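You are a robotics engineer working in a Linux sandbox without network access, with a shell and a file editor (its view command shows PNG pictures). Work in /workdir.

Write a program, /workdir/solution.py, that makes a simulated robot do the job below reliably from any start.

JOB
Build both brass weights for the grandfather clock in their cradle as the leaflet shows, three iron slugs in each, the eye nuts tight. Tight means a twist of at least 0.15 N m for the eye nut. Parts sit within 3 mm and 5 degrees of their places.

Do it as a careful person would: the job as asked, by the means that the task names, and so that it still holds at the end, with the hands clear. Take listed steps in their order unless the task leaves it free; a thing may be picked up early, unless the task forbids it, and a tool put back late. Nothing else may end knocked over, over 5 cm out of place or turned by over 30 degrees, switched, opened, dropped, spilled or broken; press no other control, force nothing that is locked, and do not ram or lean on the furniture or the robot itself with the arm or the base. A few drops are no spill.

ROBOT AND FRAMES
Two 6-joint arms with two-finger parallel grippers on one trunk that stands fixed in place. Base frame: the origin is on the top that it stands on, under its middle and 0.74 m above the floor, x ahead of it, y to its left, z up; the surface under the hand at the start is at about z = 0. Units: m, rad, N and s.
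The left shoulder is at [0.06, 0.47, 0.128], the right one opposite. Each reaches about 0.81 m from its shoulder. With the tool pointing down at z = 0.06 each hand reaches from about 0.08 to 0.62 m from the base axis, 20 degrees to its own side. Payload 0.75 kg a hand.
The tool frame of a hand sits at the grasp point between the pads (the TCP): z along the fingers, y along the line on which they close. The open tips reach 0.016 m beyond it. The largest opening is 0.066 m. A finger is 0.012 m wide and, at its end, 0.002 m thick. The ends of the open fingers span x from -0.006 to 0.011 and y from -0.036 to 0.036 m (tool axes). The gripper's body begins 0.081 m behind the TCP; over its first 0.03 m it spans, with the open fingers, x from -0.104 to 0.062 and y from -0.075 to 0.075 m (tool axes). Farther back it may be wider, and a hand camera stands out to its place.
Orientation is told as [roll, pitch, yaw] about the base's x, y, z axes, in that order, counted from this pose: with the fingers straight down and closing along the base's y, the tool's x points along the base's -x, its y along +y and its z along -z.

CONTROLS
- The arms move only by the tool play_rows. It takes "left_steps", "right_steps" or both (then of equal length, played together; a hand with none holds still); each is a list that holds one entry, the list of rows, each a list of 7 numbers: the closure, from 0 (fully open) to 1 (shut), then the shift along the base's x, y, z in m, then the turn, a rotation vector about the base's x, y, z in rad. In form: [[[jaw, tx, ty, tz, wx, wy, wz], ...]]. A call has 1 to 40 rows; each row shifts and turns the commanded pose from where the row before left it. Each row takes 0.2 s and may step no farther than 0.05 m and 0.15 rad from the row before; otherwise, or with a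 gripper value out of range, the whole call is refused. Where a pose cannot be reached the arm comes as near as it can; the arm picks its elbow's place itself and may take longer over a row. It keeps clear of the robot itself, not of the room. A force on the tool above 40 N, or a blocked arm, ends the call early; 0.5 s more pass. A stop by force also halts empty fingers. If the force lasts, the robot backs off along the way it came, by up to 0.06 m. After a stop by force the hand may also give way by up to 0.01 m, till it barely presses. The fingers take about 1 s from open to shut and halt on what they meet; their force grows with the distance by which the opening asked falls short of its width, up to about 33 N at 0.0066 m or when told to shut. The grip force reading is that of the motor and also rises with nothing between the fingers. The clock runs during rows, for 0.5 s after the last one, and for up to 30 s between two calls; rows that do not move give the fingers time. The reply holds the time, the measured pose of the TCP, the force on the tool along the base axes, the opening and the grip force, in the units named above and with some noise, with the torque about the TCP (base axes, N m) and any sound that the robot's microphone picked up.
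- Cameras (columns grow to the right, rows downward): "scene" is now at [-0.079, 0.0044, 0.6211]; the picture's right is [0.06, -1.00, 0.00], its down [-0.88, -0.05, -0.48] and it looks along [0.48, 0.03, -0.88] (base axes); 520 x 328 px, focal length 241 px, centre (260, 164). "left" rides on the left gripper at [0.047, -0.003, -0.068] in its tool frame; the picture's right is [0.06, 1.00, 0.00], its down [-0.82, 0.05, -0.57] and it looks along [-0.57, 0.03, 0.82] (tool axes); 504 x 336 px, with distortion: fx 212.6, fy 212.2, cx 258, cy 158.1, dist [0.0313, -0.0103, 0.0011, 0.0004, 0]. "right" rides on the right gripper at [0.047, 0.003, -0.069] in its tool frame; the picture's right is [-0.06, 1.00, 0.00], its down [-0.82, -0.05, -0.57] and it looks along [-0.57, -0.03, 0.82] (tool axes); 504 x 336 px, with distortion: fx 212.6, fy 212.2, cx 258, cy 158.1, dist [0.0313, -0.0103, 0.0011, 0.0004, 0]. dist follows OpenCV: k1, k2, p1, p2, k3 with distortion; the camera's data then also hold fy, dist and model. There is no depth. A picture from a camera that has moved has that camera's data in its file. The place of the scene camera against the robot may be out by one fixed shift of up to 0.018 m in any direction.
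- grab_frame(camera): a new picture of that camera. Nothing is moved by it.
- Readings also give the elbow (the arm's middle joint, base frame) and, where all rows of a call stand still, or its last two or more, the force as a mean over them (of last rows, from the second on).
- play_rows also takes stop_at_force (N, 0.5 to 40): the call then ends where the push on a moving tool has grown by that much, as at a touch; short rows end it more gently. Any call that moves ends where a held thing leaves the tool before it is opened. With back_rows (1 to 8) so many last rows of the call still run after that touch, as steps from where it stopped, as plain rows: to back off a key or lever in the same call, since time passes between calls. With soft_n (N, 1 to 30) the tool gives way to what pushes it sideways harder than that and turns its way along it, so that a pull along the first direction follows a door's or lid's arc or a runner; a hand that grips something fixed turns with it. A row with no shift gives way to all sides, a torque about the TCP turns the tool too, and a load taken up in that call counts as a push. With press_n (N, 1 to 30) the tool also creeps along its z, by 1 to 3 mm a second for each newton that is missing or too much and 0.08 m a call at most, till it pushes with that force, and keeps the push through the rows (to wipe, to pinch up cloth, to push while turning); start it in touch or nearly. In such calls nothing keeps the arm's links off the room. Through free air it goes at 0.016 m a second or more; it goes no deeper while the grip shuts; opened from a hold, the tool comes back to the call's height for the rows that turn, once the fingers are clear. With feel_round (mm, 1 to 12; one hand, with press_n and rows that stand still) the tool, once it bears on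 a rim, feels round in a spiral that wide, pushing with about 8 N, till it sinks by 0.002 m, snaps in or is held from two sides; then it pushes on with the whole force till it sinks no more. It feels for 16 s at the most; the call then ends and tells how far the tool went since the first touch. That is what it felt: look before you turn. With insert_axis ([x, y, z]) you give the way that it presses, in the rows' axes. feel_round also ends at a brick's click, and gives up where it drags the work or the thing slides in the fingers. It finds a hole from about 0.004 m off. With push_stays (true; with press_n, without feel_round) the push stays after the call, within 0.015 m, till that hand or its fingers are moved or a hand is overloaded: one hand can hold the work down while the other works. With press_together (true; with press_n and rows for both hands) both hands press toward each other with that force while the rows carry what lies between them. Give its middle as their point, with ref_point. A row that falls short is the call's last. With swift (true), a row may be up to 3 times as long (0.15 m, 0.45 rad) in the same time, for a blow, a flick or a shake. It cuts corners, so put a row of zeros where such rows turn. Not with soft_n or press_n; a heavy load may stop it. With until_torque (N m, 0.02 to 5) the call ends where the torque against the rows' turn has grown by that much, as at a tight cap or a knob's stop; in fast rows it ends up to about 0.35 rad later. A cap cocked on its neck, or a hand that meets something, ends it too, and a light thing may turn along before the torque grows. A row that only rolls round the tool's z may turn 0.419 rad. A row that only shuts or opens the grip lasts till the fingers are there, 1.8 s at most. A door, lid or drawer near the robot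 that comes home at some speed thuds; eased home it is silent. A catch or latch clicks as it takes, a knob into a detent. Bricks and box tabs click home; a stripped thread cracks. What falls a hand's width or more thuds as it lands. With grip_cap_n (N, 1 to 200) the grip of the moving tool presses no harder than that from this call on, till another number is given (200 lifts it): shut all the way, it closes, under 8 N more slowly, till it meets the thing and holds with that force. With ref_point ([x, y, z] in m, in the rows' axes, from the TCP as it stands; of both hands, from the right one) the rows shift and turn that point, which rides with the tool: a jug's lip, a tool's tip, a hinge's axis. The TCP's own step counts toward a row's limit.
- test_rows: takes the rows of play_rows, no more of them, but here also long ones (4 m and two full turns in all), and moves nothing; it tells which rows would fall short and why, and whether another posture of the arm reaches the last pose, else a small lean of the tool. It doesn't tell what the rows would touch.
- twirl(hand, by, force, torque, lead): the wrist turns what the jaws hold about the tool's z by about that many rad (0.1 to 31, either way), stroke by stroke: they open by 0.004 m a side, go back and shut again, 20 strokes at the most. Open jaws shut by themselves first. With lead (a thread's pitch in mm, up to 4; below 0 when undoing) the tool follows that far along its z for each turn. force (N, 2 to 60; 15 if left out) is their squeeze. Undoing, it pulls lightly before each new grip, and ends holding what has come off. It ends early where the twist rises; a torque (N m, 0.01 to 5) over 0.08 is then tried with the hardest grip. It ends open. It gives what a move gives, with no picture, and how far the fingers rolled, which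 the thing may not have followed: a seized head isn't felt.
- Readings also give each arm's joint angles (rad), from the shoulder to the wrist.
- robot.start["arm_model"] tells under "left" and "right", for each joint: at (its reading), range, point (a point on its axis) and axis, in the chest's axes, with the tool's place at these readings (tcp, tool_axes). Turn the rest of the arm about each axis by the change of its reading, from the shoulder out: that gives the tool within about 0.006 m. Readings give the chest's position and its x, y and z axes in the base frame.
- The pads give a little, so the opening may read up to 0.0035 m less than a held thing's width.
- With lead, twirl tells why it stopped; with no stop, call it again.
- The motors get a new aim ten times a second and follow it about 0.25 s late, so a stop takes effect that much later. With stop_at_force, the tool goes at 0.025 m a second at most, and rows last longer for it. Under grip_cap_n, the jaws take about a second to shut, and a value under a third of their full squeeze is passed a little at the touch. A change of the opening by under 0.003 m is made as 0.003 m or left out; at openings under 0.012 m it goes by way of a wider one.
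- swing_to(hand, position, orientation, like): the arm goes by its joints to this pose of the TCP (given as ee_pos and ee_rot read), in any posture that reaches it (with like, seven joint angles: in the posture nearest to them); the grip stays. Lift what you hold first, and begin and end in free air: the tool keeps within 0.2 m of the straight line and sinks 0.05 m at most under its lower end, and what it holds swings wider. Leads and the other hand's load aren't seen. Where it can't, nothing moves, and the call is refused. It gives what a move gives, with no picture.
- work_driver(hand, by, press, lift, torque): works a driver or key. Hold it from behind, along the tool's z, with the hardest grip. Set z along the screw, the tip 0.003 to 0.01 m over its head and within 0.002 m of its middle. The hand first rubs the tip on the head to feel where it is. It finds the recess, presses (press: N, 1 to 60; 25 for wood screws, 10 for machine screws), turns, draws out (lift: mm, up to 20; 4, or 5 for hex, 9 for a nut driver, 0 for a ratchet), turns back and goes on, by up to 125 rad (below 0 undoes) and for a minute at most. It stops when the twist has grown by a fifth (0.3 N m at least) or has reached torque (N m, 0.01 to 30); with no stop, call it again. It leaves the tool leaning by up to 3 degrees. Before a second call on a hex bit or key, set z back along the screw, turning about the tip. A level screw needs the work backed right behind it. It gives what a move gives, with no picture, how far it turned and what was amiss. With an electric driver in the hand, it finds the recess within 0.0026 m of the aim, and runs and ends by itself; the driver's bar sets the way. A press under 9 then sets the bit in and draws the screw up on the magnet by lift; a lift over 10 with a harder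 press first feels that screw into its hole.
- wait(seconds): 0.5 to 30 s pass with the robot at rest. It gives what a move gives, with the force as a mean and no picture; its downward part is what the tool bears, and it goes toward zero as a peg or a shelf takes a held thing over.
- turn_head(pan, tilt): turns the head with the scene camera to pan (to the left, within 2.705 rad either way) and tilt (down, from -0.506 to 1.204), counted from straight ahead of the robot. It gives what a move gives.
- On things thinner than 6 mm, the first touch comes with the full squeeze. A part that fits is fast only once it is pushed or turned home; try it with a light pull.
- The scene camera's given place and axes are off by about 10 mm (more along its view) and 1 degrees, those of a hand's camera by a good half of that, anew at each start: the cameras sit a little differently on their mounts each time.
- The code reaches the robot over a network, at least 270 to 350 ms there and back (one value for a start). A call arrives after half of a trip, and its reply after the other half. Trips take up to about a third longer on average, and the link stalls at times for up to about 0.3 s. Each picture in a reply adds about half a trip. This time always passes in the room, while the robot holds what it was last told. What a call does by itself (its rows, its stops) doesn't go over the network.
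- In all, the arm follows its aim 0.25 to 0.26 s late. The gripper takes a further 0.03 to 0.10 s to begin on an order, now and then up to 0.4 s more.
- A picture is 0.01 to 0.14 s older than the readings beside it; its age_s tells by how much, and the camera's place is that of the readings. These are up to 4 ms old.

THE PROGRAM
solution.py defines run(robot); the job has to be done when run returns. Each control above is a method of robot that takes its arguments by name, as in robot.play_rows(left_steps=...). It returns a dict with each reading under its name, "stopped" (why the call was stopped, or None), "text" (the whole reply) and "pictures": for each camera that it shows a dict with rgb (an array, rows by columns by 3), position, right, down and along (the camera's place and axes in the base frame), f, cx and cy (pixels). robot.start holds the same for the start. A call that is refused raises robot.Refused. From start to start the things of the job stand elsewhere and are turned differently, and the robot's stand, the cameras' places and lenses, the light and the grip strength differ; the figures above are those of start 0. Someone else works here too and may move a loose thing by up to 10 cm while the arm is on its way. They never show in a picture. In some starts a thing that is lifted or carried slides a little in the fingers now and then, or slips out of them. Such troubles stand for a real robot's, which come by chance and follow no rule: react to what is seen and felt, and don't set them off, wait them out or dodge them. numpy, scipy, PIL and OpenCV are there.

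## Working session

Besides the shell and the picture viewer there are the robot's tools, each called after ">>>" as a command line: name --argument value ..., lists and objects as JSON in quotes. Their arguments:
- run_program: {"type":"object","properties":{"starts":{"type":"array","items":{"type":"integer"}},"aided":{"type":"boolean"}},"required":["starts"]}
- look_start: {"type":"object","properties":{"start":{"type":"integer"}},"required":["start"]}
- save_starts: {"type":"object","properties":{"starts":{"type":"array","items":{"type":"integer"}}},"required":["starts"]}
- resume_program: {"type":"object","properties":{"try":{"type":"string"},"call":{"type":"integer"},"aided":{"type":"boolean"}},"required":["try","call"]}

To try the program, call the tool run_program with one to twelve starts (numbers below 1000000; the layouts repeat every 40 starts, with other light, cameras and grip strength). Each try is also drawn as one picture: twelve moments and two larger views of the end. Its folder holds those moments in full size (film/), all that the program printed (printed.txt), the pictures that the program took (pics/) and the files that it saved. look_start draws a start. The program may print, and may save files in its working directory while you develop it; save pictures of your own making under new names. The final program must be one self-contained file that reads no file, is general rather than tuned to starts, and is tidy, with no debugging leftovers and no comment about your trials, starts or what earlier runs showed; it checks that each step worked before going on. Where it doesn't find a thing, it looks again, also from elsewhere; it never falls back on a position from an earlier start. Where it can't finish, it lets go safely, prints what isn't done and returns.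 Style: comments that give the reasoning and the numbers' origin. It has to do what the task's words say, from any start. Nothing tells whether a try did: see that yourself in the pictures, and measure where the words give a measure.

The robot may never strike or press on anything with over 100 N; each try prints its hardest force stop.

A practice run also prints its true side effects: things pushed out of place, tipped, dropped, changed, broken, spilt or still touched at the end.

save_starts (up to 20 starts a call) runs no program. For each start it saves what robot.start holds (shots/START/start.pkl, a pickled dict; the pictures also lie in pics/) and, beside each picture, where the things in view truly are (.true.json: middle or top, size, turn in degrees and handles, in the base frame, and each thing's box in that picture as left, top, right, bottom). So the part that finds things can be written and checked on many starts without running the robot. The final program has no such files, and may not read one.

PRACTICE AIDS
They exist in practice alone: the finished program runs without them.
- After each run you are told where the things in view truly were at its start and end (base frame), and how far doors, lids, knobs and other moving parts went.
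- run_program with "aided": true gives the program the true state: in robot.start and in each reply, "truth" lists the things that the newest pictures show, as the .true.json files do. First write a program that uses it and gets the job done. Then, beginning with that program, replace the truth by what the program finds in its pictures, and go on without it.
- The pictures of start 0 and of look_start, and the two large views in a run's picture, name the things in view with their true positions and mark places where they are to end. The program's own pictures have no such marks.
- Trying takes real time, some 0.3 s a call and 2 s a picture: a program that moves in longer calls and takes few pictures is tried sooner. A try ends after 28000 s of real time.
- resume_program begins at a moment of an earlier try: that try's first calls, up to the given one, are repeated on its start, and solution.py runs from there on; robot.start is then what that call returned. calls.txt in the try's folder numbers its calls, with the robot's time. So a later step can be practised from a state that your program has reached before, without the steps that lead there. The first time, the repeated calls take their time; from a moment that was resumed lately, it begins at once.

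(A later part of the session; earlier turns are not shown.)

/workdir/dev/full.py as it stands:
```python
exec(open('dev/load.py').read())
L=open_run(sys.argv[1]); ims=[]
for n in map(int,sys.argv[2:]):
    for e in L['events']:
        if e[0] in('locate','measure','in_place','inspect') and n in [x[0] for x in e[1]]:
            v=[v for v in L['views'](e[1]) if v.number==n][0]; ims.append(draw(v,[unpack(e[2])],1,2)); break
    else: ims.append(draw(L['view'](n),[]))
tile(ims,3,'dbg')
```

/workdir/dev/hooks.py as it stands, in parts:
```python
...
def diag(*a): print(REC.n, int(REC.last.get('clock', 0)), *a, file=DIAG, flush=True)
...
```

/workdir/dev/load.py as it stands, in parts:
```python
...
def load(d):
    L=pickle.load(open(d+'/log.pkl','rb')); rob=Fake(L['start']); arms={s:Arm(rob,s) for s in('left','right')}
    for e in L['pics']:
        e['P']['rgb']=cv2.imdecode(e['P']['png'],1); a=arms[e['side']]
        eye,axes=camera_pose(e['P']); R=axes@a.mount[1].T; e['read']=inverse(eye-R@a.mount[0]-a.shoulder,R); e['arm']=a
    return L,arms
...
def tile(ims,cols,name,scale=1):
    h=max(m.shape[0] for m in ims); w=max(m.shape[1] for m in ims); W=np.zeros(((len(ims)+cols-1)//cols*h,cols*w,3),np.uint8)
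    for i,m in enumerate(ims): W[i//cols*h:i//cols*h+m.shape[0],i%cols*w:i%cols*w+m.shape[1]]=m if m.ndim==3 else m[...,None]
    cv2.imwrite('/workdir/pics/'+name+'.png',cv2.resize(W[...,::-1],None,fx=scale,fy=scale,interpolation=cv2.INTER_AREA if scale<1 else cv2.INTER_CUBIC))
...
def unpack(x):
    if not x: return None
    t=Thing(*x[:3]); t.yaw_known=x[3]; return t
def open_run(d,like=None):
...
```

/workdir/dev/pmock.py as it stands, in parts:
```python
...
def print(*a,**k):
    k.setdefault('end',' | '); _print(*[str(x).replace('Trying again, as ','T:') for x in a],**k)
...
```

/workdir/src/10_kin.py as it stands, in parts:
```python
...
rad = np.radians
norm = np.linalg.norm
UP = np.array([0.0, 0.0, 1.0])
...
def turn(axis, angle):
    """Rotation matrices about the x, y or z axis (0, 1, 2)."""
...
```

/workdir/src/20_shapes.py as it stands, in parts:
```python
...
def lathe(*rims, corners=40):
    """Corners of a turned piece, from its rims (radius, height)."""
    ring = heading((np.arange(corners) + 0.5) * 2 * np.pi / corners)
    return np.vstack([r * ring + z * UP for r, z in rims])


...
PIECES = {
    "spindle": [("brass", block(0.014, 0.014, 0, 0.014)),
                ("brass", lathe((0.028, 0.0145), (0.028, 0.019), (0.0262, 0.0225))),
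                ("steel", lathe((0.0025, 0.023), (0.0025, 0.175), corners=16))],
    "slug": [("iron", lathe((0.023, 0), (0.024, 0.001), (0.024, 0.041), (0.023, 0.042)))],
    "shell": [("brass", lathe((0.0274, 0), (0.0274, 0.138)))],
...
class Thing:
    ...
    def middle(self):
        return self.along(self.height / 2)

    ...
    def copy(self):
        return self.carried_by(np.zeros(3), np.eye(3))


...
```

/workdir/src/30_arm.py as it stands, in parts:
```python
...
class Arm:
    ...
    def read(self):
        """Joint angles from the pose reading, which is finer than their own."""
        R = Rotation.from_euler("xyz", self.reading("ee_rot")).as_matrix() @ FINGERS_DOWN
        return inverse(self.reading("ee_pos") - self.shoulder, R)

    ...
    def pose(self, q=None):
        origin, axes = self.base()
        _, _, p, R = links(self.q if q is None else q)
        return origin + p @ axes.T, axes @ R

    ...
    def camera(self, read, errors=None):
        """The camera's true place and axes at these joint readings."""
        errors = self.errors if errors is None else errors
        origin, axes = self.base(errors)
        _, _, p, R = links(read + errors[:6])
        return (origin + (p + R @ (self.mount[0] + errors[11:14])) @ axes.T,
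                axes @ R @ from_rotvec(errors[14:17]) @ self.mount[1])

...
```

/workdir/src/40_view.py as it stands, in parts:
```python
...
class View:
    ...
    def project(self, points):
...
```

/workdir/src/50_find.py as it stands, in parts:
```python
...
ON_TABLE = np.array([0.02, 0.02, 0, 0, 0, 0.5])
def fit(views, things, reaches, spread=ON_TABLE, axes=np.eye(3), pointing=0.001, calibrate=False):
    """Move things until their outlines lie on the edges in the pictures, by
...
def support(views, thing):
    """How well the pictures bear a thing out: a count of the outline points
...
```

```bash
cd /workdir && for r in 82 73; do grep -v "in hand\|RECOVER\|CHECK" runs/032_start$r/diag.txt | grep -B4 -A5 "TROUBLE the right arm was" | sed 's/calls [0-9]* .* \([^ ]* [^ ]* [^ ]*\)$/... \1/; s/  */ /g' | grep -v STOP | cut -c1-150; echo; done; grep -h "TEXT" runs/032_*/diag.txt | cut -c1-140 | head
```

```text
502 954 locate shell [412.9, -144.9, 0.0] sup 104 0.84 pics [92] err [-3.1, -2.9, -0.0] tilt 0.0/0 yaw 33.6/-22.0
504 961 locate shell [413.3, -142.6, 0.0] sup 18 0.53 pics [93] err [-2.7, -0.6, -0.0] tilt 0.0/0 yaw 33.6/-22.0
509 969 lower right give 1.94 left 0.4 err [-2.0, -0.0, 0.4] calls 3 22.5:-0.4,0.1/0 4.3:-1.8,-0.4/-0 0.4:-2.0,-0.0/-2
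512 974 TROUBLE the right arm was stopped: stopped in row 4 (right hand): the held thing left the tool; the commanded pose is now the measured one
513 975 SEARCH
519 988 PICK right shell[402.7, -144.7, 0.0] 
521 994 locate shell [403.3, -144.6, 0.0] sup 93 0.83 pics [97] err [-2.7, -2.6, 0.0] tilt 0.0/0 yaw 4.1/-22.0
523 1002 locate shell [404.7, -142.2, 0.0] sup 21 0.58 pics [98] err [-1.3, -0.2, 0.0] tilt 0.0/0 yaw 4.1/-22.0
528 1009 lower right give 1.94 left -0.3 err [1.9, -0.6, -0.3] ... 5.3:-0.0,-0.9/-1 2.0:1.0,-0.9/-2 -0.3:1.9,-0.6/-2
--
649 1222 PICK right nut[193.5, 17.9, 11.3] 
652 1238 locate nut [192.6, 17.1, 11.3] sup 36 0.88 pics [119] err [-2.8, -2.0, 0.6] tilt 103.0/103 yaw 100.2/7.0
666 1259 lower right give 1.97 left 1.4 err [0.7, 0.1, 1.5] ... 1.4:0.4,-0.4/2 1.4:0.6,0.1/4 1.4:0.9,-0.0/6
670 1265 TROUBLE the right arm was stopped: stopped in row 1 (right hand): the held thing left the tool; the commanded pose is now the measured one
671 1267 SEARCH
678 1294 PICK right nut[199.1, -376.4, 11.3] 
681 1309 locate nut [197.9, -377.1, 11.3] sup 36 0.88 pics [124] err [-4.5, -2.7, 0.6] tilt 103.0/103 yaw -86.1/-176.0
696 1336 lower right give 0.44 left 2.8 err [-0.1, 0.6, 2.9] ... 2.9:-0.1,0.6/1 2.8:-0.1,0.6/2 2.8:0.0,0.6/4
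698 1338 PUT_ON right 0

56 146 locate slug [468.1, -92.7, 0.0] sup 64 0.85 pics [24] err [-0.9, -1.7, -0.0] tilt 0.0/0 yaw 2.8/44.0
58 150 locate slug [467.5, -93.1, 0.0] sup 46 0.62 pics [25] err [-1.5, -2.1, -0.0] tilt 0.0/0 yaw 2.8/44.0
64 158 lower right give 2.32 left 0.1 err [0.5, 0.0, 0.1] ... 3.8:-1.0,1.8/1 1.7:0.4,0.1/2 0.1:0.5,0.0/2
67 163 TROUBLE the right arm was stopped: stopped in row 4 (right hand): the held thing left the tool; the commanded pose is now the measured one
67 163 TROUBLE the right arm was stopped: stopped in row 4 (right hand): the held thing left the tool; the commanded pose is now the measured one
70 168 SEARCH
76 179 PICK right spindle[511.1, 37.6, -0.0] 
78 183 locate spindle [511.1, 36.3, 0.0] sup 164 0.97 pics [29] err [-0.9, -2.7, 0.5] tilt 0.0/0 yaw 14.5/59.0
90 202 lower right give 3.52 left -2.5 err [-1.0, -0.8, -2.5] ... 5.3:-0.5,-0.1/3 1.9:-1.0,-0.2/2 -2.5:-1.0,-0.8/-0
92 205 PUT_ON right 0
--
558 1073 lower right give 0.93 left -1.0 err [-0.8, 1.4, -1.0] ... 4.3:0.3,0.6/1 2.5:0.2,-0.0/2 -1.0:-0.8,1.4/1
560 1076 PUT_ON right 0
561 1080 TEXT heard: thud
562 1081 TROUBLE the right arm was stopped: stopped in row 13 (right hand): the held thing left the tool; the commanded pose is now the measured one
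563 1082 SEARCH
569 1099 PICK right top[303.0, 32.4, 0.0] 
571 1106 locate top [302.5, 31.8, 0.0] sup 40 0.76 pics [114] err [-1.5, -2.2, -0.5] tilt 0.0/0 yaw 23.6/171.0
573 1109 locate top [302.5, 31.6, 0.0] sup 61 0.73 pics [115] err [-1.5, -2.4, -0.5] tilt 0.0/0 yaw 23.6/171.0
580 1118 lower right give 2.27 left -0.0 err [-0.3, -2.5, -0.0] calls 3 15.9:-0.6,1.1/4 4.6:0.0,-1.4/3 -0.0:-0.3,-2.5/1

561 1080 TEXT heard: thud
```

```bash
cd /workdir && cat > /tmp/t.py <<'EOF'
exec(open('dev/load.py').read())
import re
for d in sorted(glob.glob('runs/032_*')+glob.glob('runs/029_*87')):
    L=open_run(d); M={m[0]:m for m in L['moves']}; cur=''; out=[]
    for line in open(d+'/diag.txt'):
        w=line.split()
        if w[2] in('PICK','PUT_ON','SET_ASIDE','DRAG','TIGHTEN'): cur=' '.join(w[2:5])
        if w[2]=='lower' and cur.startswith('PICK') and 'nut' in cur:
            n,side,cmd,goal,q,held,jaw,op,ft=M[int(w[0])]; a=L['arms'][side]; p,R=a.pose(q)
            tr=[tuple(map(float,x)) for x in re.findall(r'(-?[\d.]+):[-\d.]+,[-\d.]+/(-?\d+)',line)]
            st=len(tr)>2 and tr[-2][0]-tr[-1][0]<0.5
            tip=p+0.016*R[:,2]
            out.append('%s t%+.0f r%.2f tip %.1f corner %.1f %s|'%(side[0],np.degrees(np.arcsin(-R[2,0])),norm((p-a.shoulder)[:2]),tip[2]*1e3,(tip[2]-0.006*abs(R[2,0]))*1e3,'STALL' if st else 'free'))
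    print(d[5:],*out)
EOF
python /tmp/t.py; python dev/full.py 032_start76 121 140 145 126 131 144
```

```text
029_start87 r t+29 r0.25 tip 6.1 corner 3.2 STALL|
032_start47 r t+44 r0.25 tip 8.7 corner 4.6 STALL| r t+43 r0.21 tip 8.2 corner 4.1 STALL|
032_start48
032_start51 r t+29 r0.35 tip 6.4 corner 3.4 STALL| r t-17 r0.22 tip 4.3 corner 2.5 free| r t+29 r0.47 tip 6.6 corner 3.6 STALL|
032_start53
032_start57 r t+43 r0.32 tip 8.2 corner 4.1 STALL| r t+17 r0.21 tip 4.7 corner 2.9 free| r t+29 r0.37 tip 5.9 corner 3.0 STALL|
032_start73 r t+43 r0.43 tip 8.4 corner 4.3 STALL| r t+17 r0.38 tip 4.6 corner 2.9 free| l t+29 r0.51 tip 4.9 corner 2.0 free|
032_start76 r t-17 r0.45 tip 4.1 corner 2.4 free| r t+43 r0.40 tip 9.0 corner 4.9 STALL| r t+43 r0.40 tip 9.0 corner 4.9 STALL| r t+43 r0.46 tip 9.1 corner 5.0 STALL| r t+43 r0.46 tip 9.0 corner 4.9 STALL|
032_start82 r t+29 r0.49 tip 6.3 corner 3.4 STALL| r t+29 r0.17 tip 7.6 corner 4.7 STALL| r t-17 r0.44 tip 2.9 corner 1.2 free| l t+29 r0.43 tip 5.0 corner 2.1 free|
```

View /workdir/pics/dbg.png

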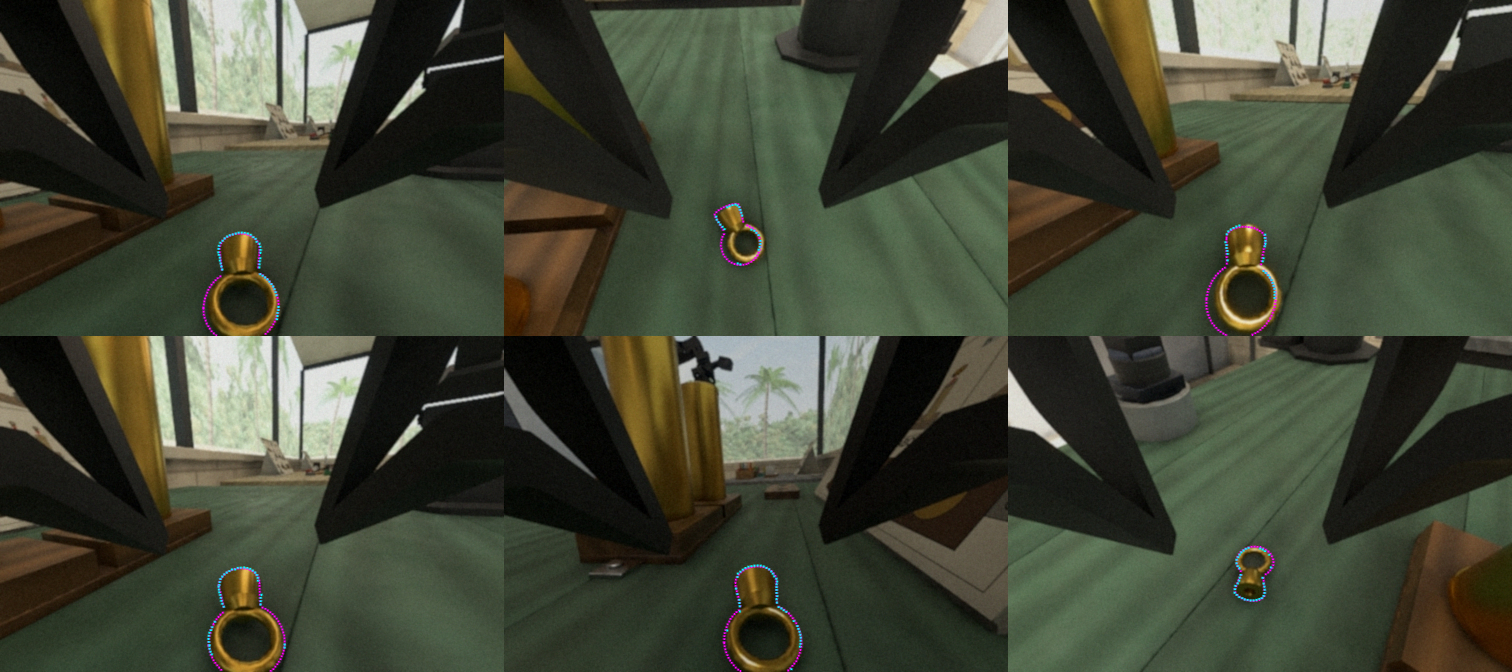

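```bash
cd /workdir && cat > /tmp/t.py <<'EOF'
exec(open('dev/load.py').read())
ims=[]
def mark(v,p,R,y,s,half):
    m=cv2.resize(v.rgb,None,fx=s,fy=s,interpolation=cv2.INTER_CUBIC); m=np.uint8(255*(m/255)**0.55)
    for x,col in ((-.006,(255,0,0)),(0,(255,255,255)),(.006,(0,255,0)),(.011,(0,128,255))):
        for z in (0.016,0.008,0.0):
            u=v.project((p+R@[x,y,z])[None])[0]; cv2.circle(m,tuple(np.int32((u+.5)*s-.5)),2,col,-1)
    c=np.int32(v.project((p+R@[0.002,y,0.008])[None])[0]*s); m=np.pad(m,((half,half),(half,half),(0,0)))
    return m[c[1]:c[1]+2*half,c[0]:c[0]+2*half][::-1,::-1]
for d,n in (('032_start76',126),('032_start51',60)):
    L=open_run(d); v=L['view'](n); p,R=v.arm.pose(v.read+v.arm.errors[:6])
    for y in (.033,-.033): ims.append(mark(v,p,R,y,5,150))
L=open_run('030_start81'); M=[m for m in L['moves'] if m[1]=='right' and m[0]<=26][-1]; a=L['arms']['right']; p,R=a.pose(M[4])
for n in (2,3,4):
    v=L['view'](n); y=np.sign((v.eye-p)@R[:,1])*0.029; ims.append(mark(v,p,R,y,6,150))
tile(ims,4,'dbg')
print([ (t['size'],t['centre'],t.get('foot_top_z')) for t in L['pics'][0]['truth'] if t['name']=='eye nut'])
EOF
python /tmp/t.py; sed -n 60,171p src/40_view.py
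```

```text
[([0.029, 0.021, 0.042], [0.364, -0.284, 0.006], [-0.008, 0.021]), ([0.029, 0.021, 0.042], [0.129, -0.177, 0.006], [-0.008, 0.021])]
        brass = ramp(b + 0.4 * a, 0.1, 0.3)
        # A slug's flank takes on the table's green, but at half the light of
        # the shadow beside it.
        dark = ramp(light, 0.54, 0.4)
        grey = ramp(a + b, -0.12, -0.26) * ramp(light, 1.35, 1.05)
        looks = {"table": table * (1 - dark), "brass": brass, "hole": dark, "free": 1.0,
                 "wood": ramp(a, -0.34, -0.42) * (1 - brass) * ramp(light, 0.25, 0.4),
                 "iron": np.maximum(grey, dark * ramp(b, 0.25, 0.12)) * ramp(a, -0.38, -0.28)}
        self.maps = {name: (255 * value * arm.lens.free).astype(np.uint8) for name, value in looks.items()}

    def looks(self, material, uv):
        return sample(self.maps[material], uv) / np.float32(255)

    def project(self, points):
        local = (points - self.eye) @ self.axes
        x, y = (local[..., i] / np.maximum(local[..., 2], 1e-6) for i in (0, 1))
        r2 = x * x + y * y
        r2 = np.where(r2 < 2.8, r2, np.nan)  # beyond the picture's corners
        k1, k2, p1, p2, k3 = self.distortion
        radial = 1 + r2 * (k1 + r2 * (k2 + r2 * k3))
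        return self.centre + self.focal * np.stack(
            [x * radial + 2 * p1 * x * y + p2 * (r2 + 2 * x * x),
             y * radial + 2 * p2 * x * y + p1 * (r2 + 2 * y * y)], -1)

    def rays(self, uv):
        """Directions in the camera's own axes."""
        flat = cv2.undistortPoints(((uv - self.centre) / self.focal).reshape(-1, 1, 2),
                                   np.eye(3), self.distortion)[:, 0]
        return unit(np.c_[flat, np.ones(len(flat))])

    def shows(self, point, reach=0.75):
        return norm(point - self.eye) < reach and self.looks("free", self.project(point[None]))[0] > 0.5

    def unscreened(self, points):
        sight, centres = points - self.eye, self.screens[:, :3] - self.eye
        share = np.clip(sight @ centres.T / (sight**2).sum(1, keepdims=True), 0, 1)
        return (norm(share[..., None] * sight[:, None] - centres, axis=-1) > self.screens[:, 3]).all(1)

    def sensitivity(self):
        """How the camera shifts and turns with each of the arm's errors (6 x 17)."""
        eye, axes = self.arm.camera(self.read)
        poses = [self.arm.camera(self.read, self.arm.errors + 1e-5 * row)
                 for row in np.eye(len(ERROR_SPREAD))]
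        return np.array([np.r_[e - eye, to_rotvec(R @ axes.T)] for e, R in poses]).T / 1e-5

    def outline(self, thing):
        """For each material of a thing: points on its outline in this view,
        three pixels apart, and the outward normals there in the picture."""
        hulls = []
        for material, corners in thing.pieces():
            local = (corners - self.eye) @ self.axes
            if local[:, 2].min() > 0.01:
                flat = self.focal * local[:, :2] / local[:, 2:]
                loop = cv2.convexHull(flat.astype(np.float32), returnPoints=False)[:, 0]
                loop = np.r_[loop, loop[0]]
                side = np.diff(flat[loop], axis=0)
                hulls.append((material, corners[loop], flat[loop[:-1]], side,
                              unit(side[:, ::-1] * [1, -1])))
        outlines = []
        for hull in hulls:
            material, corners, flat, side, normals = hull
            length = np.r_[0, np.cumsum(norm(side, axis=1))]
            place = np.interp(np.arange(0.5, length[-1], max(3, length[-1] / 150)),
                              length, np.arange(len(length)))
            i, share = place.astype(int), (place % 1)[:, None]
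            keep = np.ones(len(i), bool)
            for other in hulls:
                if other is not hull and other[0] == material:
                    offsets = (flat[i] + share * side[i])[:, None] - other[2]
                    keep &= (offsets * other[4]).sum(-1).max(1) > 1.5
            points = corners[i] + share * (corners[i + 1] - corners[i])
            keep &= (self.looks("free", self.project(points)) > 0.99) & self.unscreened(points)
            if keep.any():
                outlines.append((material, points[keep], normals[i][keep]))
        return outlines

    def pixels(self, length, points):
        """How long something at these points appears in the picture."""
        return length * self.focal[0] / ((points - self.eye) @ self.axes[:, 2])

    def steps(self, uv, normals):
        """The change of colour over two pixels, along lines of pixel places half
        a pixel apart. The result lacks four places at each end."""
        along = (normals[:, ::-1] * [1, -1])[:, None]
        profile = sum(sample(self.rgb, uv + k * along).astype(np.float32) for k in (-1, 0, 1)) / 3
        return norm(profile[:, 6:-2] - profile[:, 2:-6], axis=2) / self.level

    def edges(self, material, points, normals, reach):
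        """Search along each normal for the step from this material to another.
        Gives how far out it lies in pixels, and its strength from 0 to 1."""
        out = np.arange(-reach - 2, reach + 2.1, 0.5)
        uv = self.project(points)[:, None] + normals[:, None] * out[:, None]
        step = self.steps(uv, normals)
        if material == "steel":  # the rod only mirrors the room, but its two edges come as a pair
            across = self.pixels(WIDTH["spindle"], points)[:, None] * normals
            step, fitting = np.sqrt(step * self.steps(uv - across[:, None], normals)), 1.0
        else:  # high things stand against a room of all colours, so any step may be their edge
            alike = self.looks(material, uv)
            fitting = np.maximum(ramp(np.maximum(alike[:, :-8], alike[:, 2:-6]) - alike[:, 8:], 0.1, 0.5),
                                 0.4 * aloft(points)[:, None])
        free = self.looks("free", uv)
        fitting = fitting * free[:, :-8] * free[:, 8:]
        rows = np.arange(len(uv))
        nearness = 1 - 0.3 * (out[4:-4] / reach)**2
        best = np.clip((np.sqrt(step) * fitting * nearness).argmax(1), 1, step.shape[1] - 2)
        for _ in range(2):
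            best = np.clip(best + np.argmax([step[rows, best + k] for k in (-1, 0, 1)], 0) - 1,
                           1, step.shape[1] - 2)
        before, peak, after = (step[rows, best + k] for k in (-1, 0, 1))
        shift = np.clip((after - before) / (2 * (2 * peak - before - after) + 1e-6), -1, 1)
        strength = ramp(peak, 0.06, 0.2) * fitting[rows, best] * (peak >= np.maximum(before, after))
        return out[4:-4][best] + 0.5 * shift, strength
```

View /workdir/pics/dbg.png

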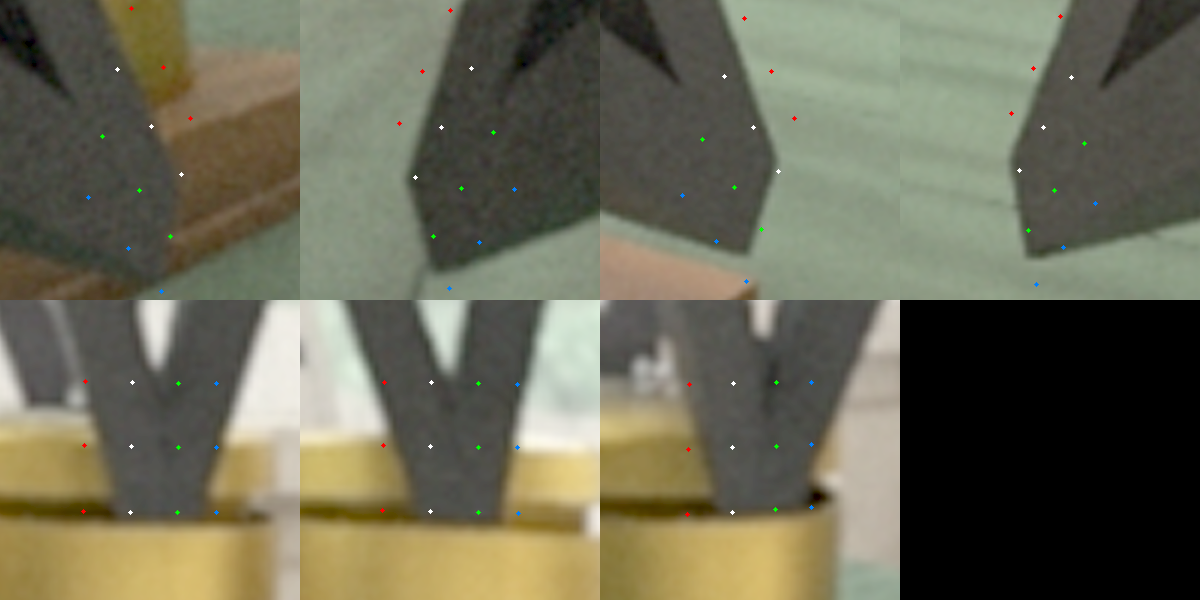

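```bash
cd /workdir && cat > /tmp/t.py <<'EOF'
exec(open('dev/load.py').read())
E=[]
for d in sorted(glob.glob('runs/032_*')):
    L=open_run(d)
    for e in L['events']:
        if e[0]=='locate' and e[2][0]=='nut': E.append((L['views'](e[1])[0],unpack(e[2])))
print(len(E),[round(norm(v.eye-t.middle),2) for v,t in E])
def model(Rr,w,mid,r0,r1,h):
    global EYE
    EYE=lathe(*[(Rr+w*np.cos(a),w*np.sin(a)) for a in rad([-75,-38,0,38,75])],corners=28)@turn(1,np.pi/2)+mid*UP
    PIECES['nut']=[('brass',lathe((r0,0),(r1,h))),('brass',EYE)]
def score(par,dz=0,spread=ON_TABLE,show=False):
    model(*par); S=[]
    for v,t in E:
        u=t.copy(); u.p=u.p+dz*UP; v.eye,v.axes=v.arm.camera(v.read); fit([v],[u],(6,4,2,2),spread,pointing=0.0003); S.append(support([v],u)[1])
        if show: print('%.1f'%((u.middle[2]-t.middle[2])*1e3),end=' ')
    return round(np.mean(S),3),round(np.min(S),2),round(np.percentile(S,15),2)
base=[.012,.0024,.0275,.0102,.0078,.015]; print(score(base))
for i,ds in ((0,(-.0012,-.0008,-.0004,.0004)),(1,(-.0004,.0004)),(2,(-.001,-.0005,.0005)),(3,(-.0005,.0005)),(4,(-.001,-.0005,.0005)),(5,(-.002,-.001))):
    print(i,[(d,score([b+d*(k==i) for k,b in enumerate(base)])) for d in ds])
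print('dz',[(dz,score(base,dz)) for dz in (-.001,-.002,-.004)])
print(score(base,0,ON_TABLE+[0,0,.003,0,0,0],True))
EOF
OMP_NUM_THREADS=1 python /tmp/t.py | sed 's/np.float64//g; s/np.float32//g'
```

```text
48 [(0.16), (0.16), (0.16), (0.16), (0.17), (0.16), (0.17), (0.13), (0.17), (0.16), (0.11), (0.16), (0.22), (0.18), (0.18), (0.11), (0.18), (0.13), (0.18), (0.12), (0.18), (0.1), (0.18), (0.12), (0.18), (0.16), (0.1), (0.17), (0.17), (0.17), (0.13), (0.17), (0.1), (0.17), (0.1), (0.17), (0.1), (0.21), (0.1), (0.16), (0.17), (0.11), (0.16), (0.16), (0.16), (0.16), (0.13), (0.17)]
((0.727), (-0.4), (0.57))
0 [(-0.0012, ((0.727), (-0.35), (0.57))), (-0.0008, ((0.768), (-0.33), (0.67))), (-0.0004, ((0.76), (-0.36), (0.68))), (0.0004, ((0.622), (-0.47), (0.33)))]
1 [(-0.0004, ((0.759), (-0.35), (0.68))), (0.0004, ((0.608), (-0.48), (0.31)))]
2 [(-0.001, ((0.708), (-0.37), (0.52))), (-0.0005, ((0.724), (-0.41), (0.54))), (0.0005, ((0.719), (-0.4), (0.55)))]
3 [(-0.0005, ((0.692), (-0.36), (0.57))), (0.0005, ((0.735), (-0.46), (0.58)))]
4 [(-0.001, ((0.709), (-0.33), (0.51))), (-0.0005, ((0.714), (-0.33), (0.52))), (0.0005, ((0.726), (-0.43), (0.56)))]
5 [(-0.002, ((0.712), (-0.31), (0.49))), (-0.001, ((0.728), (-0.37), (0.51)))]
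dz [(-0.001, ((0.731), (-0.39), (0.63))), (-0.002, ((0.722), (-0.4), (0.58))), (-0.004, ((0.677), (-0.34), (0.38)))]
-1.9 -0.4 -2.9 0.1 -1.0 -7.0 -3.0 -4.1 -3.2 -3.6 -2.3 -1.2 0.0 -1.0 -4.0 -0.4 -3.7 -3.1 -3.9 -2.3 -2.8 -0.8 -1.8 -2.8 -0.3 -3.8 -3.6 -3.5 -2.8 -3.1 0.5 -1.6 -1.5 -3.2 -0.7 -3.0 -1.4 -5.0 -0.1 -2.2 -3.2 1.2 -1.9 -5.9 1.3 -0.8 -3.3 -3.4 ((0.719), (-0.39), (0.59))
```

```bash
cd /workdir && wc -l src/*.py && ls runs | tail -12 && cat mk.sh && cat /tmp/e.py
```

```text
  114 src/10_kin.py
  184 src/20_shapes.py
  245 src/30_arm.py
  171 src/40_view.py
  329 src/50_find.py
  294 src/60_plan.py
  581 src/70_job.py
 1918 total
029_start87
029_start90
030_start81
031_start87
032_start47
032_start48
032_start51
032_start53
032_start57
032_start73
032_start76
032_start82
#!/bin/bash
# mk.sh [dev] [extra python]
cd /workdir; cat src/*.py > solution.py
if [ "$1" = dev ]; then cat dev/hooks.py >> solution.py; echo "$2" >> solution.py; fi
python -m py_compile solution.py && wc -l solution.py
import re
def sub(f,a,b):
    s=open('/workdir/src/'+f).read(); assert s.count(a)==1,(f,a,s.count(a)); open('/workdir/src/'+f,'w').write(s.replace(a,b))
def between(f,a,b,new):
    s=open('/workdir/src/'+f).read(); i=s.index(a); j=s.index(b,i) if b else len(s); open('/workdir/src/'+f,'w').write(s[:i]+new+s[j:])
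```

```bash
cd /workdir && cat src/50_find.py
```

```text
# ------------------------------------------------------- fitting and finding
# How far a thing may be from where it is thought to be: shifts, then turns.
ON_TABLE = np.array([0.02, 0.02, 0, 0, 0, 0.5])


def fit(views, things, reaches, spread=ON_TABLE, axes=np.eye(3), pointing=0.001, calibrate=False):
    """Move things until their outlines lie on the edges in the pictures, by
    robust Gauss-Newton steps. Each camera may also point wrong by a little
    (rad); with calibrate, the errors of the arms are fitted as well. A spread
    and its axes are given for all things or for each. Gives what remains of
    each spread."""
    arms = list(dict.fromkeys(view.arm for view in views)) if calibrate else []
    spread, axes = np.broadcast_to(spread, (len(things), 6)), np.broadcast_to(axes, (len(things), 3, 3))
    scale = np.concatenate([spread.ravel(), np.repeat(np.broadcast_to(pointing, len(views)), 3)]
                           + [ERROR_SPREAD] * len(arms))
    first_view, first_arm = spread.size, spread.size + 3 * len(views)
    state = np.zeros(len(scale))
    for k, arm in enumerate(arms):
        state[first_arm + 17 * k:][:17] = arm.errors / ERROR_SPREAD
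    sensitivities = [view.sensitivity() for view in views] if calibrate else []
    for reach in reaches:
        blocks = []
        for v, view in enumerate(views):
            for t, thing in enumerate(things):
                if norm(thing.middle - view.eye) > 0.6:
                    continue
                for material, points, normals in view.outline(thing):
                    miss, strength = view.edges(material, points, normals, reach)
                    moved = view.project(points[:, None] + 1e-5 * np.eye(4, 3))
                    rate = np.nan_to_num(((moved[:, :3] - moved[:, 3:]) * normals[:, None]).sum(-1) / 1e-5)
                    camera = -np.c_[rate, np.cross(points - view.eye, rate)]
                    rows = np.c_[rate @ axes[t], np.cross(points - thing.middle, rate) @ axes[t], camera[:, 3:]]
                    index = np.r_[6 * t:6 * t + 6, first_view + 3 * v:first_view + 3 * v + 3]
                    if calibrate:
                        rows = np.c_[rows, camera @ sensitivities[v]]
                        index = np.r_[index, first_arm + 17 * arms.index(view.arm) + np.arange(17)]
                    blocks.append((index, rows * scale[index], miss, strength))
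        step = np.zeros(len(scale))
        for width in (reach, reach / 2, reach / 4):
            matrix, vector = np.eye(len(scale)), -state
            for index, rows, miss, strength in blocks:
                weighted = rows.T * (strength / (1 + ((miss - rows @ step[index]) / width)**2))
                matrix[np.ix_(index, index)] += weighted @ rows
                vector[index] += weighted @ miss
            step = np.linalg.solve(matrix, vector)
        state = state + step
        for thing, frame, motion in zip(things, axes, (step * scale)[:first_view].reshape(-1, 6)):
            twist = from_rotvec(frame @ motion[3:])
            thing.p = thing.middle + frame @ motion[:3] + twist @ (thing.p - thing.middle)
            thing.R = twist @ thing.R
        for k, arm in enumerate(arms):
            arm.errors = (state * scale)[first_arm + 17 * k:][:17]
        for view, twist in zip(views, (state * scale)[first_view:first_arm].reshape(-1, 3)):
            view.eye, view.axes = view.arm.camera(view.read)
            view.axes = from_rotvec(twist) @ view.axes
    return (np.sqrt(np.diag(np.linalg.inv(matrix))) * scale)[:first_view].reshape(-1, 6)


def landmarks(view):
    """Slugs, discs and nuts that stand free on the green in a picture: a class
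    number, the height of their middle, and the ray to it."""
    found = []
    for material in ("iron", "brass"):
        mask = cv2.morphologyEx(np.uint8(view.maps[material] > 127), cv2.MORPH_CLOSE, np.ones((5, 5)))
        mask = cv2.morphologyEx(mask, cv2.MORPH_OPEN, np.ones((3, 3)))
        for contour in cv2.findContours(mask, cv2.RETR_EXTERNAL, cv2.CHAIN_APPROX_NONE)[0]:
            hull = cv2.convexHull(contour)
            moments = cv2.moments(hull)
            if moments["m00"] < 60:
                continue
            middle = np.array([moments["m10"], moments["m01"]]) / moments["m00"]
            around = contour[:, 0] + 5 * unit(contour[:, 0] - middle)
            ray = view.rays(middle)[0]
            down = -(view.axes @ ray)[2]
            if down < 0.45 or view.looks("free", around).mean() < 0.95 or view.looks("table", around).mean() < 0.5:
                continue
            area = moments["m00"] * ray[2]**3 * ((view.eye[2] - 0.015) / down / view.focal[0])**2
            if material == "iron" and 0.0012 < area < 0.004:
                found.append((0, 0.021, *ray))
            elif material == "brass" and 0.0012 < area < 0.0036:
                found.append((1, 0.014, *ray))
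            elif material == "brass" and 0.0003 < area < 0.0012:
                found.append((2, 0.007, *ray))
    return np.array(found).reshape(-1, 5)


def align_landmarks(views, arms):
    """Rough calibration: change the arms' errors until each landmark falls on
    one spot of the table from all views. Marks of one class attract each other
    within a width that shrinks from the errors' size to a few millimetres.
    Gives the share of the marks that have found a partner."""
    marks = [landmarks(view) for view in views]
    sensitivities = [view.sensitivity() * ERROR_SPREAD for view in views]
    source = np.repeat(np.arange(len(views)), [len(m) for m in marks])
    kind = np.concatenate(marks)[:, 0]
    related = (kind[:, None] == kind) & (source[:, None] != source)
    for width in np.geomspace(0.035, 0.004, 24):
        spots, rates = [], []
        for view, mark, sensitivity in zip(views, marks, sensitivities):
            rays = mark[:, 2:] @ view.axes.T
            reach = rays * ((mark[:, 1] - view.eye[2]) / rays[:, 2])[:, None]
            moved = sensitivity[:3].T + np.cross(sensitivity[3:].T, reach[:, None])
            rate = np.zeros((len(mark), len(arms), 17, 2))
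            rate[:, arms.index(view.arm)] = moved[..., :2] - moved[..., 2:] * (rays[:, :2] / rays[:, 2:])[:, None]
            spots.append((view.eye + reach)[:, :2])
            rates.append(rate.reshape(len(mark), 17 * len(arms), 2))
        spots, rates = np.concatenate(spots), np.concatenate(rates)
        pull = related * np.exp(-((spots[:, None] - spots)**2).sum(-1) / (2 * width**2))
        weight = pull / (pull.sum(1, keepdims=True) + 0.1)
        laplacian = (np.diag((weight + weight.T).sum(1)) - weight - weight.T) / width**2
        state = np.concatenate([arm.errors / ERROR_SPREAD for arm in arms])
        matrix = np.eye(len(state)) + sum(rates[..., i].T @ laplacian @ rates[..., i] for i in (0, 1))
        vector = state + sum(rates[..., i].T @ laplacian @ spots[:, i] for i in (0, 1))
        for arm, errors in zip(arms, (state - np.linalg.solve(matrix, vector)).reshape(-1, 17)):
            arm.errors = errors * ERROR_SPREAD
        for view in views:
            view.eye, view.axes = view.arm.camera(view.read)
    return (pull.max(1) > 0.5).mean()


def support(views, thing):
    """How well the pictures bear a thing out: a count of the outline points
    that lie on an edge less those that speak against it, and the same as a
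    share. Points that something else hides count for nothing on the table, and
    a little against a thing that is aloft, where no table can show instead."""
    good = bad = 0.0
    for view in views:
        if norm(thing.middle - view.eye) < 0.6:
            for material, points, normals in view.outline(thing):
                miss, strength = view.edges(material, points, normals, 2)
                hit = strength * np.exp(-(miss / 1.6)**4)
                uv, high = view.project(points), aloft(points)
                # The outer 0.006 m of a slug's flank mirror the table.
                depth = np.maximum(view.pixels(0.006 * (material == "iron"), points), 2.5)
                wrong = view.looks("table", uv - depth[:, None] * normals)
                if material != "steel":
                    wrong = wrong + 0.5 * (1 - high) * view.looks(material, uv + 2.5 * normals)
                wrong = np.maximum(wrong, 0.3 * high * (hit < 0.1))
                good, bad = good + hit.sum(), bad + (wrong * (1 - hit)).sum()
    return good - bad, (good - bad) / (good + bad + 5)


CELL = 0.004
GRID = np.dstack([*np.meshgrid(np.arange(-0.3, 0.9, CELL), np.arange(-0.75, 0.75, CELL), indexing="ij"),
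                  np.zeros((300, 375))])


def plan_of(views, height):
    """A level slice through the scene: for each material, the share of the
    views that show it at each cell. A view in which something else is in the
    way counts for little."""
    votes = {name: np.zeros(GRID.shape[:2]) for name in ("table", "brass", "iron", "wood", "free")}
    for view in views:
        uv = view.project(GRID + height * UP)
        near = norm(GRID - view.eye, axis=-1) < min(0.65, 3 * view.eye[2])
        for name in votes:
            votes[name] += near * view.looks(name, uv)
    free, table = votes.pop("free"), votes["table"]
    plan = {name: count / (0.8 * (count + table * (name != "table")) + 0.2 * free + 0.3)
            for name, count in votes.items()}
    return plan | {"seen": free}


def find_block(kind, inside, around, yaws):
    """The best place for a block's footprint: on 'inside', within 'around'."""
    half = PIECES[kind][0][1].max(0)
    offsets = np.dstack(np.mgrid[-70:71, -70:71]) * CELL
    best = -np.inf, None
    for yaw in yaws:
        over = (np.abs(offsets @ turn(2, yaw)[:2, :2]) - half[:2]).max(-1)
        body, border = over < 0, (over > 0.004) & (over < 0.024)
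        score = (cv2.filter2D(inside, -1, body / body.sum(), borderType=cv2.BORDER_CONSTANT)
                 + cv2.filter2D(around, -1, border / border.sum(), borderType=cv2.BORDER_CONSTANT))
        if score.max() > best[0]:
            best = score.max(), Thing(kind, GRID.reshape(-1, 3)[score.argmax()], turn(2, yaw))
    return best


def find_fixtures(views):
    """The cradle, the parts board and the leaflet, or None."""
    plan = plan_of(views, 0.02)
    wood, fixtures = plan["wood"], []
    for kind, yaws in (("cradle", np.arange(-30, 31, 5)), ("board", np.arange(-90, 90, 6))):
        score, thing = find_block(kind, wood, plan["table"] - plan["wood"], rad(yaws))
        if score < 1:
            return None
        fit(views, [thing], (7, 5, 3, 2))
        wood = wood - 2 * (thing.solids()[0].distance(GRID) < 0.01)
        fixtures.append(thing)
    # The leaflet stands behind the cradle, on the one large patch where no
    # view shows table.
    table = ramp(plan_of(views, 0.0)["table"], 0.1, 0.4)
    ahead = GRID[..., 0] - fixtures[0].p[0]
    zone = (ahead > 0.05) & (ahead < 0.45) & (np.abs(GRID[..., 1]) < 0.5)
    score, leaflet = find_block("leaflet", zone * (1 - table), table, rad(np.arange(-20, 21, 2)))
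    return fixtures + [leaflet] if score >= 1 else None


# How parts come to rest: the tilt of their axis, how far up it the middle of
# what touches the table is, and the headings worth trying. The usual ways come
# first, then those of a part that has tipped over or fallen.
RESTING = [[("slug", 0, 0.02, [0]), ("shell", 0, 0.01, [0]), ("top", 0, 0.01, [0]),
            ("spindle", 0, 0.018, [0]), ("nut", 103, 0.018, range(0, 360, 30))],
           [("spindle", 33, 0.014, range(0, 360, 15)), ("spindle", 100, 0.014, range(0, 360, 12)),
            ("slug", 90, 0.021, range(0, 180, 30)), ("shell", 90, 0.069, range(0, 180, 15)),
            ("nut", 0, 0.01, range(0, 180, 45)), ("top", 180, 0.01, [0])]]


def resting(kind, spot, tilt, up_axis, azimuth):
    thing = Thing(kind, np.zeros(3), turn(2, azimuth) @ turn(1, tilt))
    lowest = min(corners[:, 2].min() for _, corners in thing.pieces())
    thing.p = (spot - up_axis * thing.R[:, 2]) * [1, 1, 0] - lowest * UP
    return thing


def identify(views, spot, material, area):
    """The part that best explains a patch of brass or iron, or None."""
    views = sorted((view for view in views if view.shows(spot, 0.6)), key=lambda view: norm(view.eye - spot))[:8]
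    best, count, share = None, 0, 0
    for ways in RESTING:
        guesses = [resting(kind, spot, rad(tilt), up_axis, rad(azimuth))
                   for kind, tilt, up_axis, azimuths in ways for azimuth in azimuths
                   if PIECES[kind][0][0] == material and (area < 0.0016 if kind == "nut" else area > 0.0007)]
        for guess in guesses:
            fit(views, [guess], (6, 4), pointing=0.0003)
        for guess in sorted(guesses, key=lambda guess: -support(views, guess)[0])[:3]:
            fit(views, [guess], (4, 3, 2), pointing=0.0003)
            if support(views, guess)[0] > count:
                best, (count, share) = guess, support(views, guess)
        if share > 0.75:
            break
    if share <= 0.45 or count <= 30:
        return None
    # Either end of a lying slug or shell may become its top; the one toward the arm is easier to take.
    away = best.R[:, 2] @ (best.p * [1, 1, 0] - [0.06, np.copysign(0.47, best.p[1]), 0]) > 0
    if best.kind in ("slug", "shell") and not best.upright and away:
        best.p, best.R = best.along(best.height), best.R @ turn(0, np.pi)
    return best


def find_parts(views, known):
    """All parts on the table that these views show, but for the known things."""
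    plan, parts = plan_of(views, 0.011), []
    points = GRID + 0.011 * UP
    solids = solids_of(known) + MAST
    clear = gaps(points, np.zeros(1), solids + [post(0.06, y, 0.09, 0.1) for y in (-0.47, 0.47)]) > 0.002
    clear &= (plan["seen"] > 1.5) & (ndimage.uniform_filter(plan["table"], 30) > 0.25)
    for material in ("brass", "iron"):
        patches = ndimage.binary_fill_holes(clear & (plan[material] > 0.5))
        while True:
            density = ndimage.gaussian_filter(patches * 1.0, 0.014 / CELL)
            if density.max() < 0.12:
                break
            labels, _ = ndimage.label(patches)
            peak = np.unravel_index((density * patches).argmax(), density.shape)
            patch = labels == labels[peak]
            near = patch & (norm(GRID - GRID[peak], axis=-1) < 0.04)
            part = identify(views, GRID[near].mean(0), material, near.sum() * CELL**2)
            if part is None and patch.sum() > 1.3 * near.sum():
                part = identify(views, GRID[patch].mean(0), material, patch.sum() * CELL**2)
            if part is not None and gaps(part.spheres()[:, :3], np.zeros(1), solids).min() > 0.004:
                parts.append(part)
                solids += part.solids()
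                patches &= gaps(points, np.zeros(1), part.solids()) > 0.008
            patches &= ~near | (norm(GRID - GRID[peak], axis=-1) > 0.03)
    return parts


def calibrate(views, fixtures, parts):
    """Fine calibration on the cradle, the board and the standing parts. From
    afar the thin brass discs show only their bright face, so their height is
    left a little free."""
    things = fixtures[:2] + [part for part in parts if part.upright]
    spread = [ON_TABLE + 0.002 * np.eye(6)[2] * (thing.kind in ("top", "spindle")) for thing in things]
    fit(views, things, (6, 4, 3, 2, 2), spread, calibrate=True)
    for part in parts:
        part.p[2] *= not part.upright


def fit_held(views, held, p, R, references):
    """Fit a part in a hand at the pose (p, R) together with things that stand
    near it; the last view is from that hand. The pads fix the part along the
    tool's y, but it may have slid and swivelled between them, so the fit starts
    from several guesses. Gives the share of its support, the part and the things."""
    cocking = 0.1 if held.kind == "nut" else 0.02
    spread = [(0.004, 0.0007, 0.004, cocking, 0.08, cocking)]
    spread += [(0.0012, 0.0012, 0.0008, 0, 0, 0) if thing.kind == "cradle"
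               else (0.0012, 0.0012, 0.0008, 0.006, 0.006, 0) for thing in references]
    axes = [R] + [np.eye(3)] * len(references)
    pointing = np.array([0.005] * (len(views) - 1) + [0.0015])

    def attempt(slide, swivel):
        part = held.carried_by(p, R @ turn(1, rad(swivel)))
        part.p = part.p - slide * UP
        things = [part] + [thing.copy() for thing in references]
        for view in views:
            view.eye, view.axes = view.arm.camera(view.read)
        fit(views, things, (7, 5, 4, 3, 2, 2), spread, axes, pointing)
        return *support(views, part), part, things[1:]

    guesses = [(slide, swivel) for slide in (0, 0.005, 0.01) for swivel in (0, -5, 5, -12, 12, -20, 20)]
    counts = [attempt(*guess)[0] for guess in guesses]
    return attempt(*guesses[np.argmax(np.array(counts) >= max(counts) - 0.05 * abs(max(counts)))])[1:]


def boss_yaw(views, spindle):
    """How far a spindle's square boss is turned from its present axes: the yaw
    at which its upright corners best account for the steps in these side views."""
    yaws, across = rad(np.arange(0, 90)), np.arange(-0.013, 0.0131, 0.0002)
    scores = np.zeros(len(yaws))
    for view in views:
        eye = (view.eye - spindle.p) @ spindle.R
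        side = heading(bearing(eye) + np.pi / 2)
        grid = across[:, None] * side + np.linspace(0.002, 0.009, 8)[:, None, None] * UP
        strip = sample(view.rgb, view.project(spindle.p + grid @ spindle.R.T)).astype(np.float32)
        step = np.sqrt(norm(ndimage.gaussian_filter1d(strip.mean(0), 2, axis=0, order=1), axis=1))
        faces = heading(yaws[:, None] + np.arange(4) * np.pi / 2)
        corners = 0.007 * (faces + np.roll(faces, 1, 1))
        facing = faces @ eye > 0.007
        places = corners @ side / (1 - corners @ eye / (eye @ eye))
        places[~(facing | np.roll(facing, 1, 1))] = 1
        # The spindle may appear up to a millimetre beside its place in each view.
        shifts = np.arange(-0.0012, 0.0013, 0.0002)
        miss = np.abs(across - places[..., None, None] - shifts[:, None]).min(1)
        match = np.exp(-(miss / 0.0005)**2) @ (step / step.mean() - 1)
        scores += (match - (shifts / 0.001)**2).max(1)
    return yaws[ndimage.gaussian_filter1d(scores, 1.5, mode="wrap").argmax()]
```

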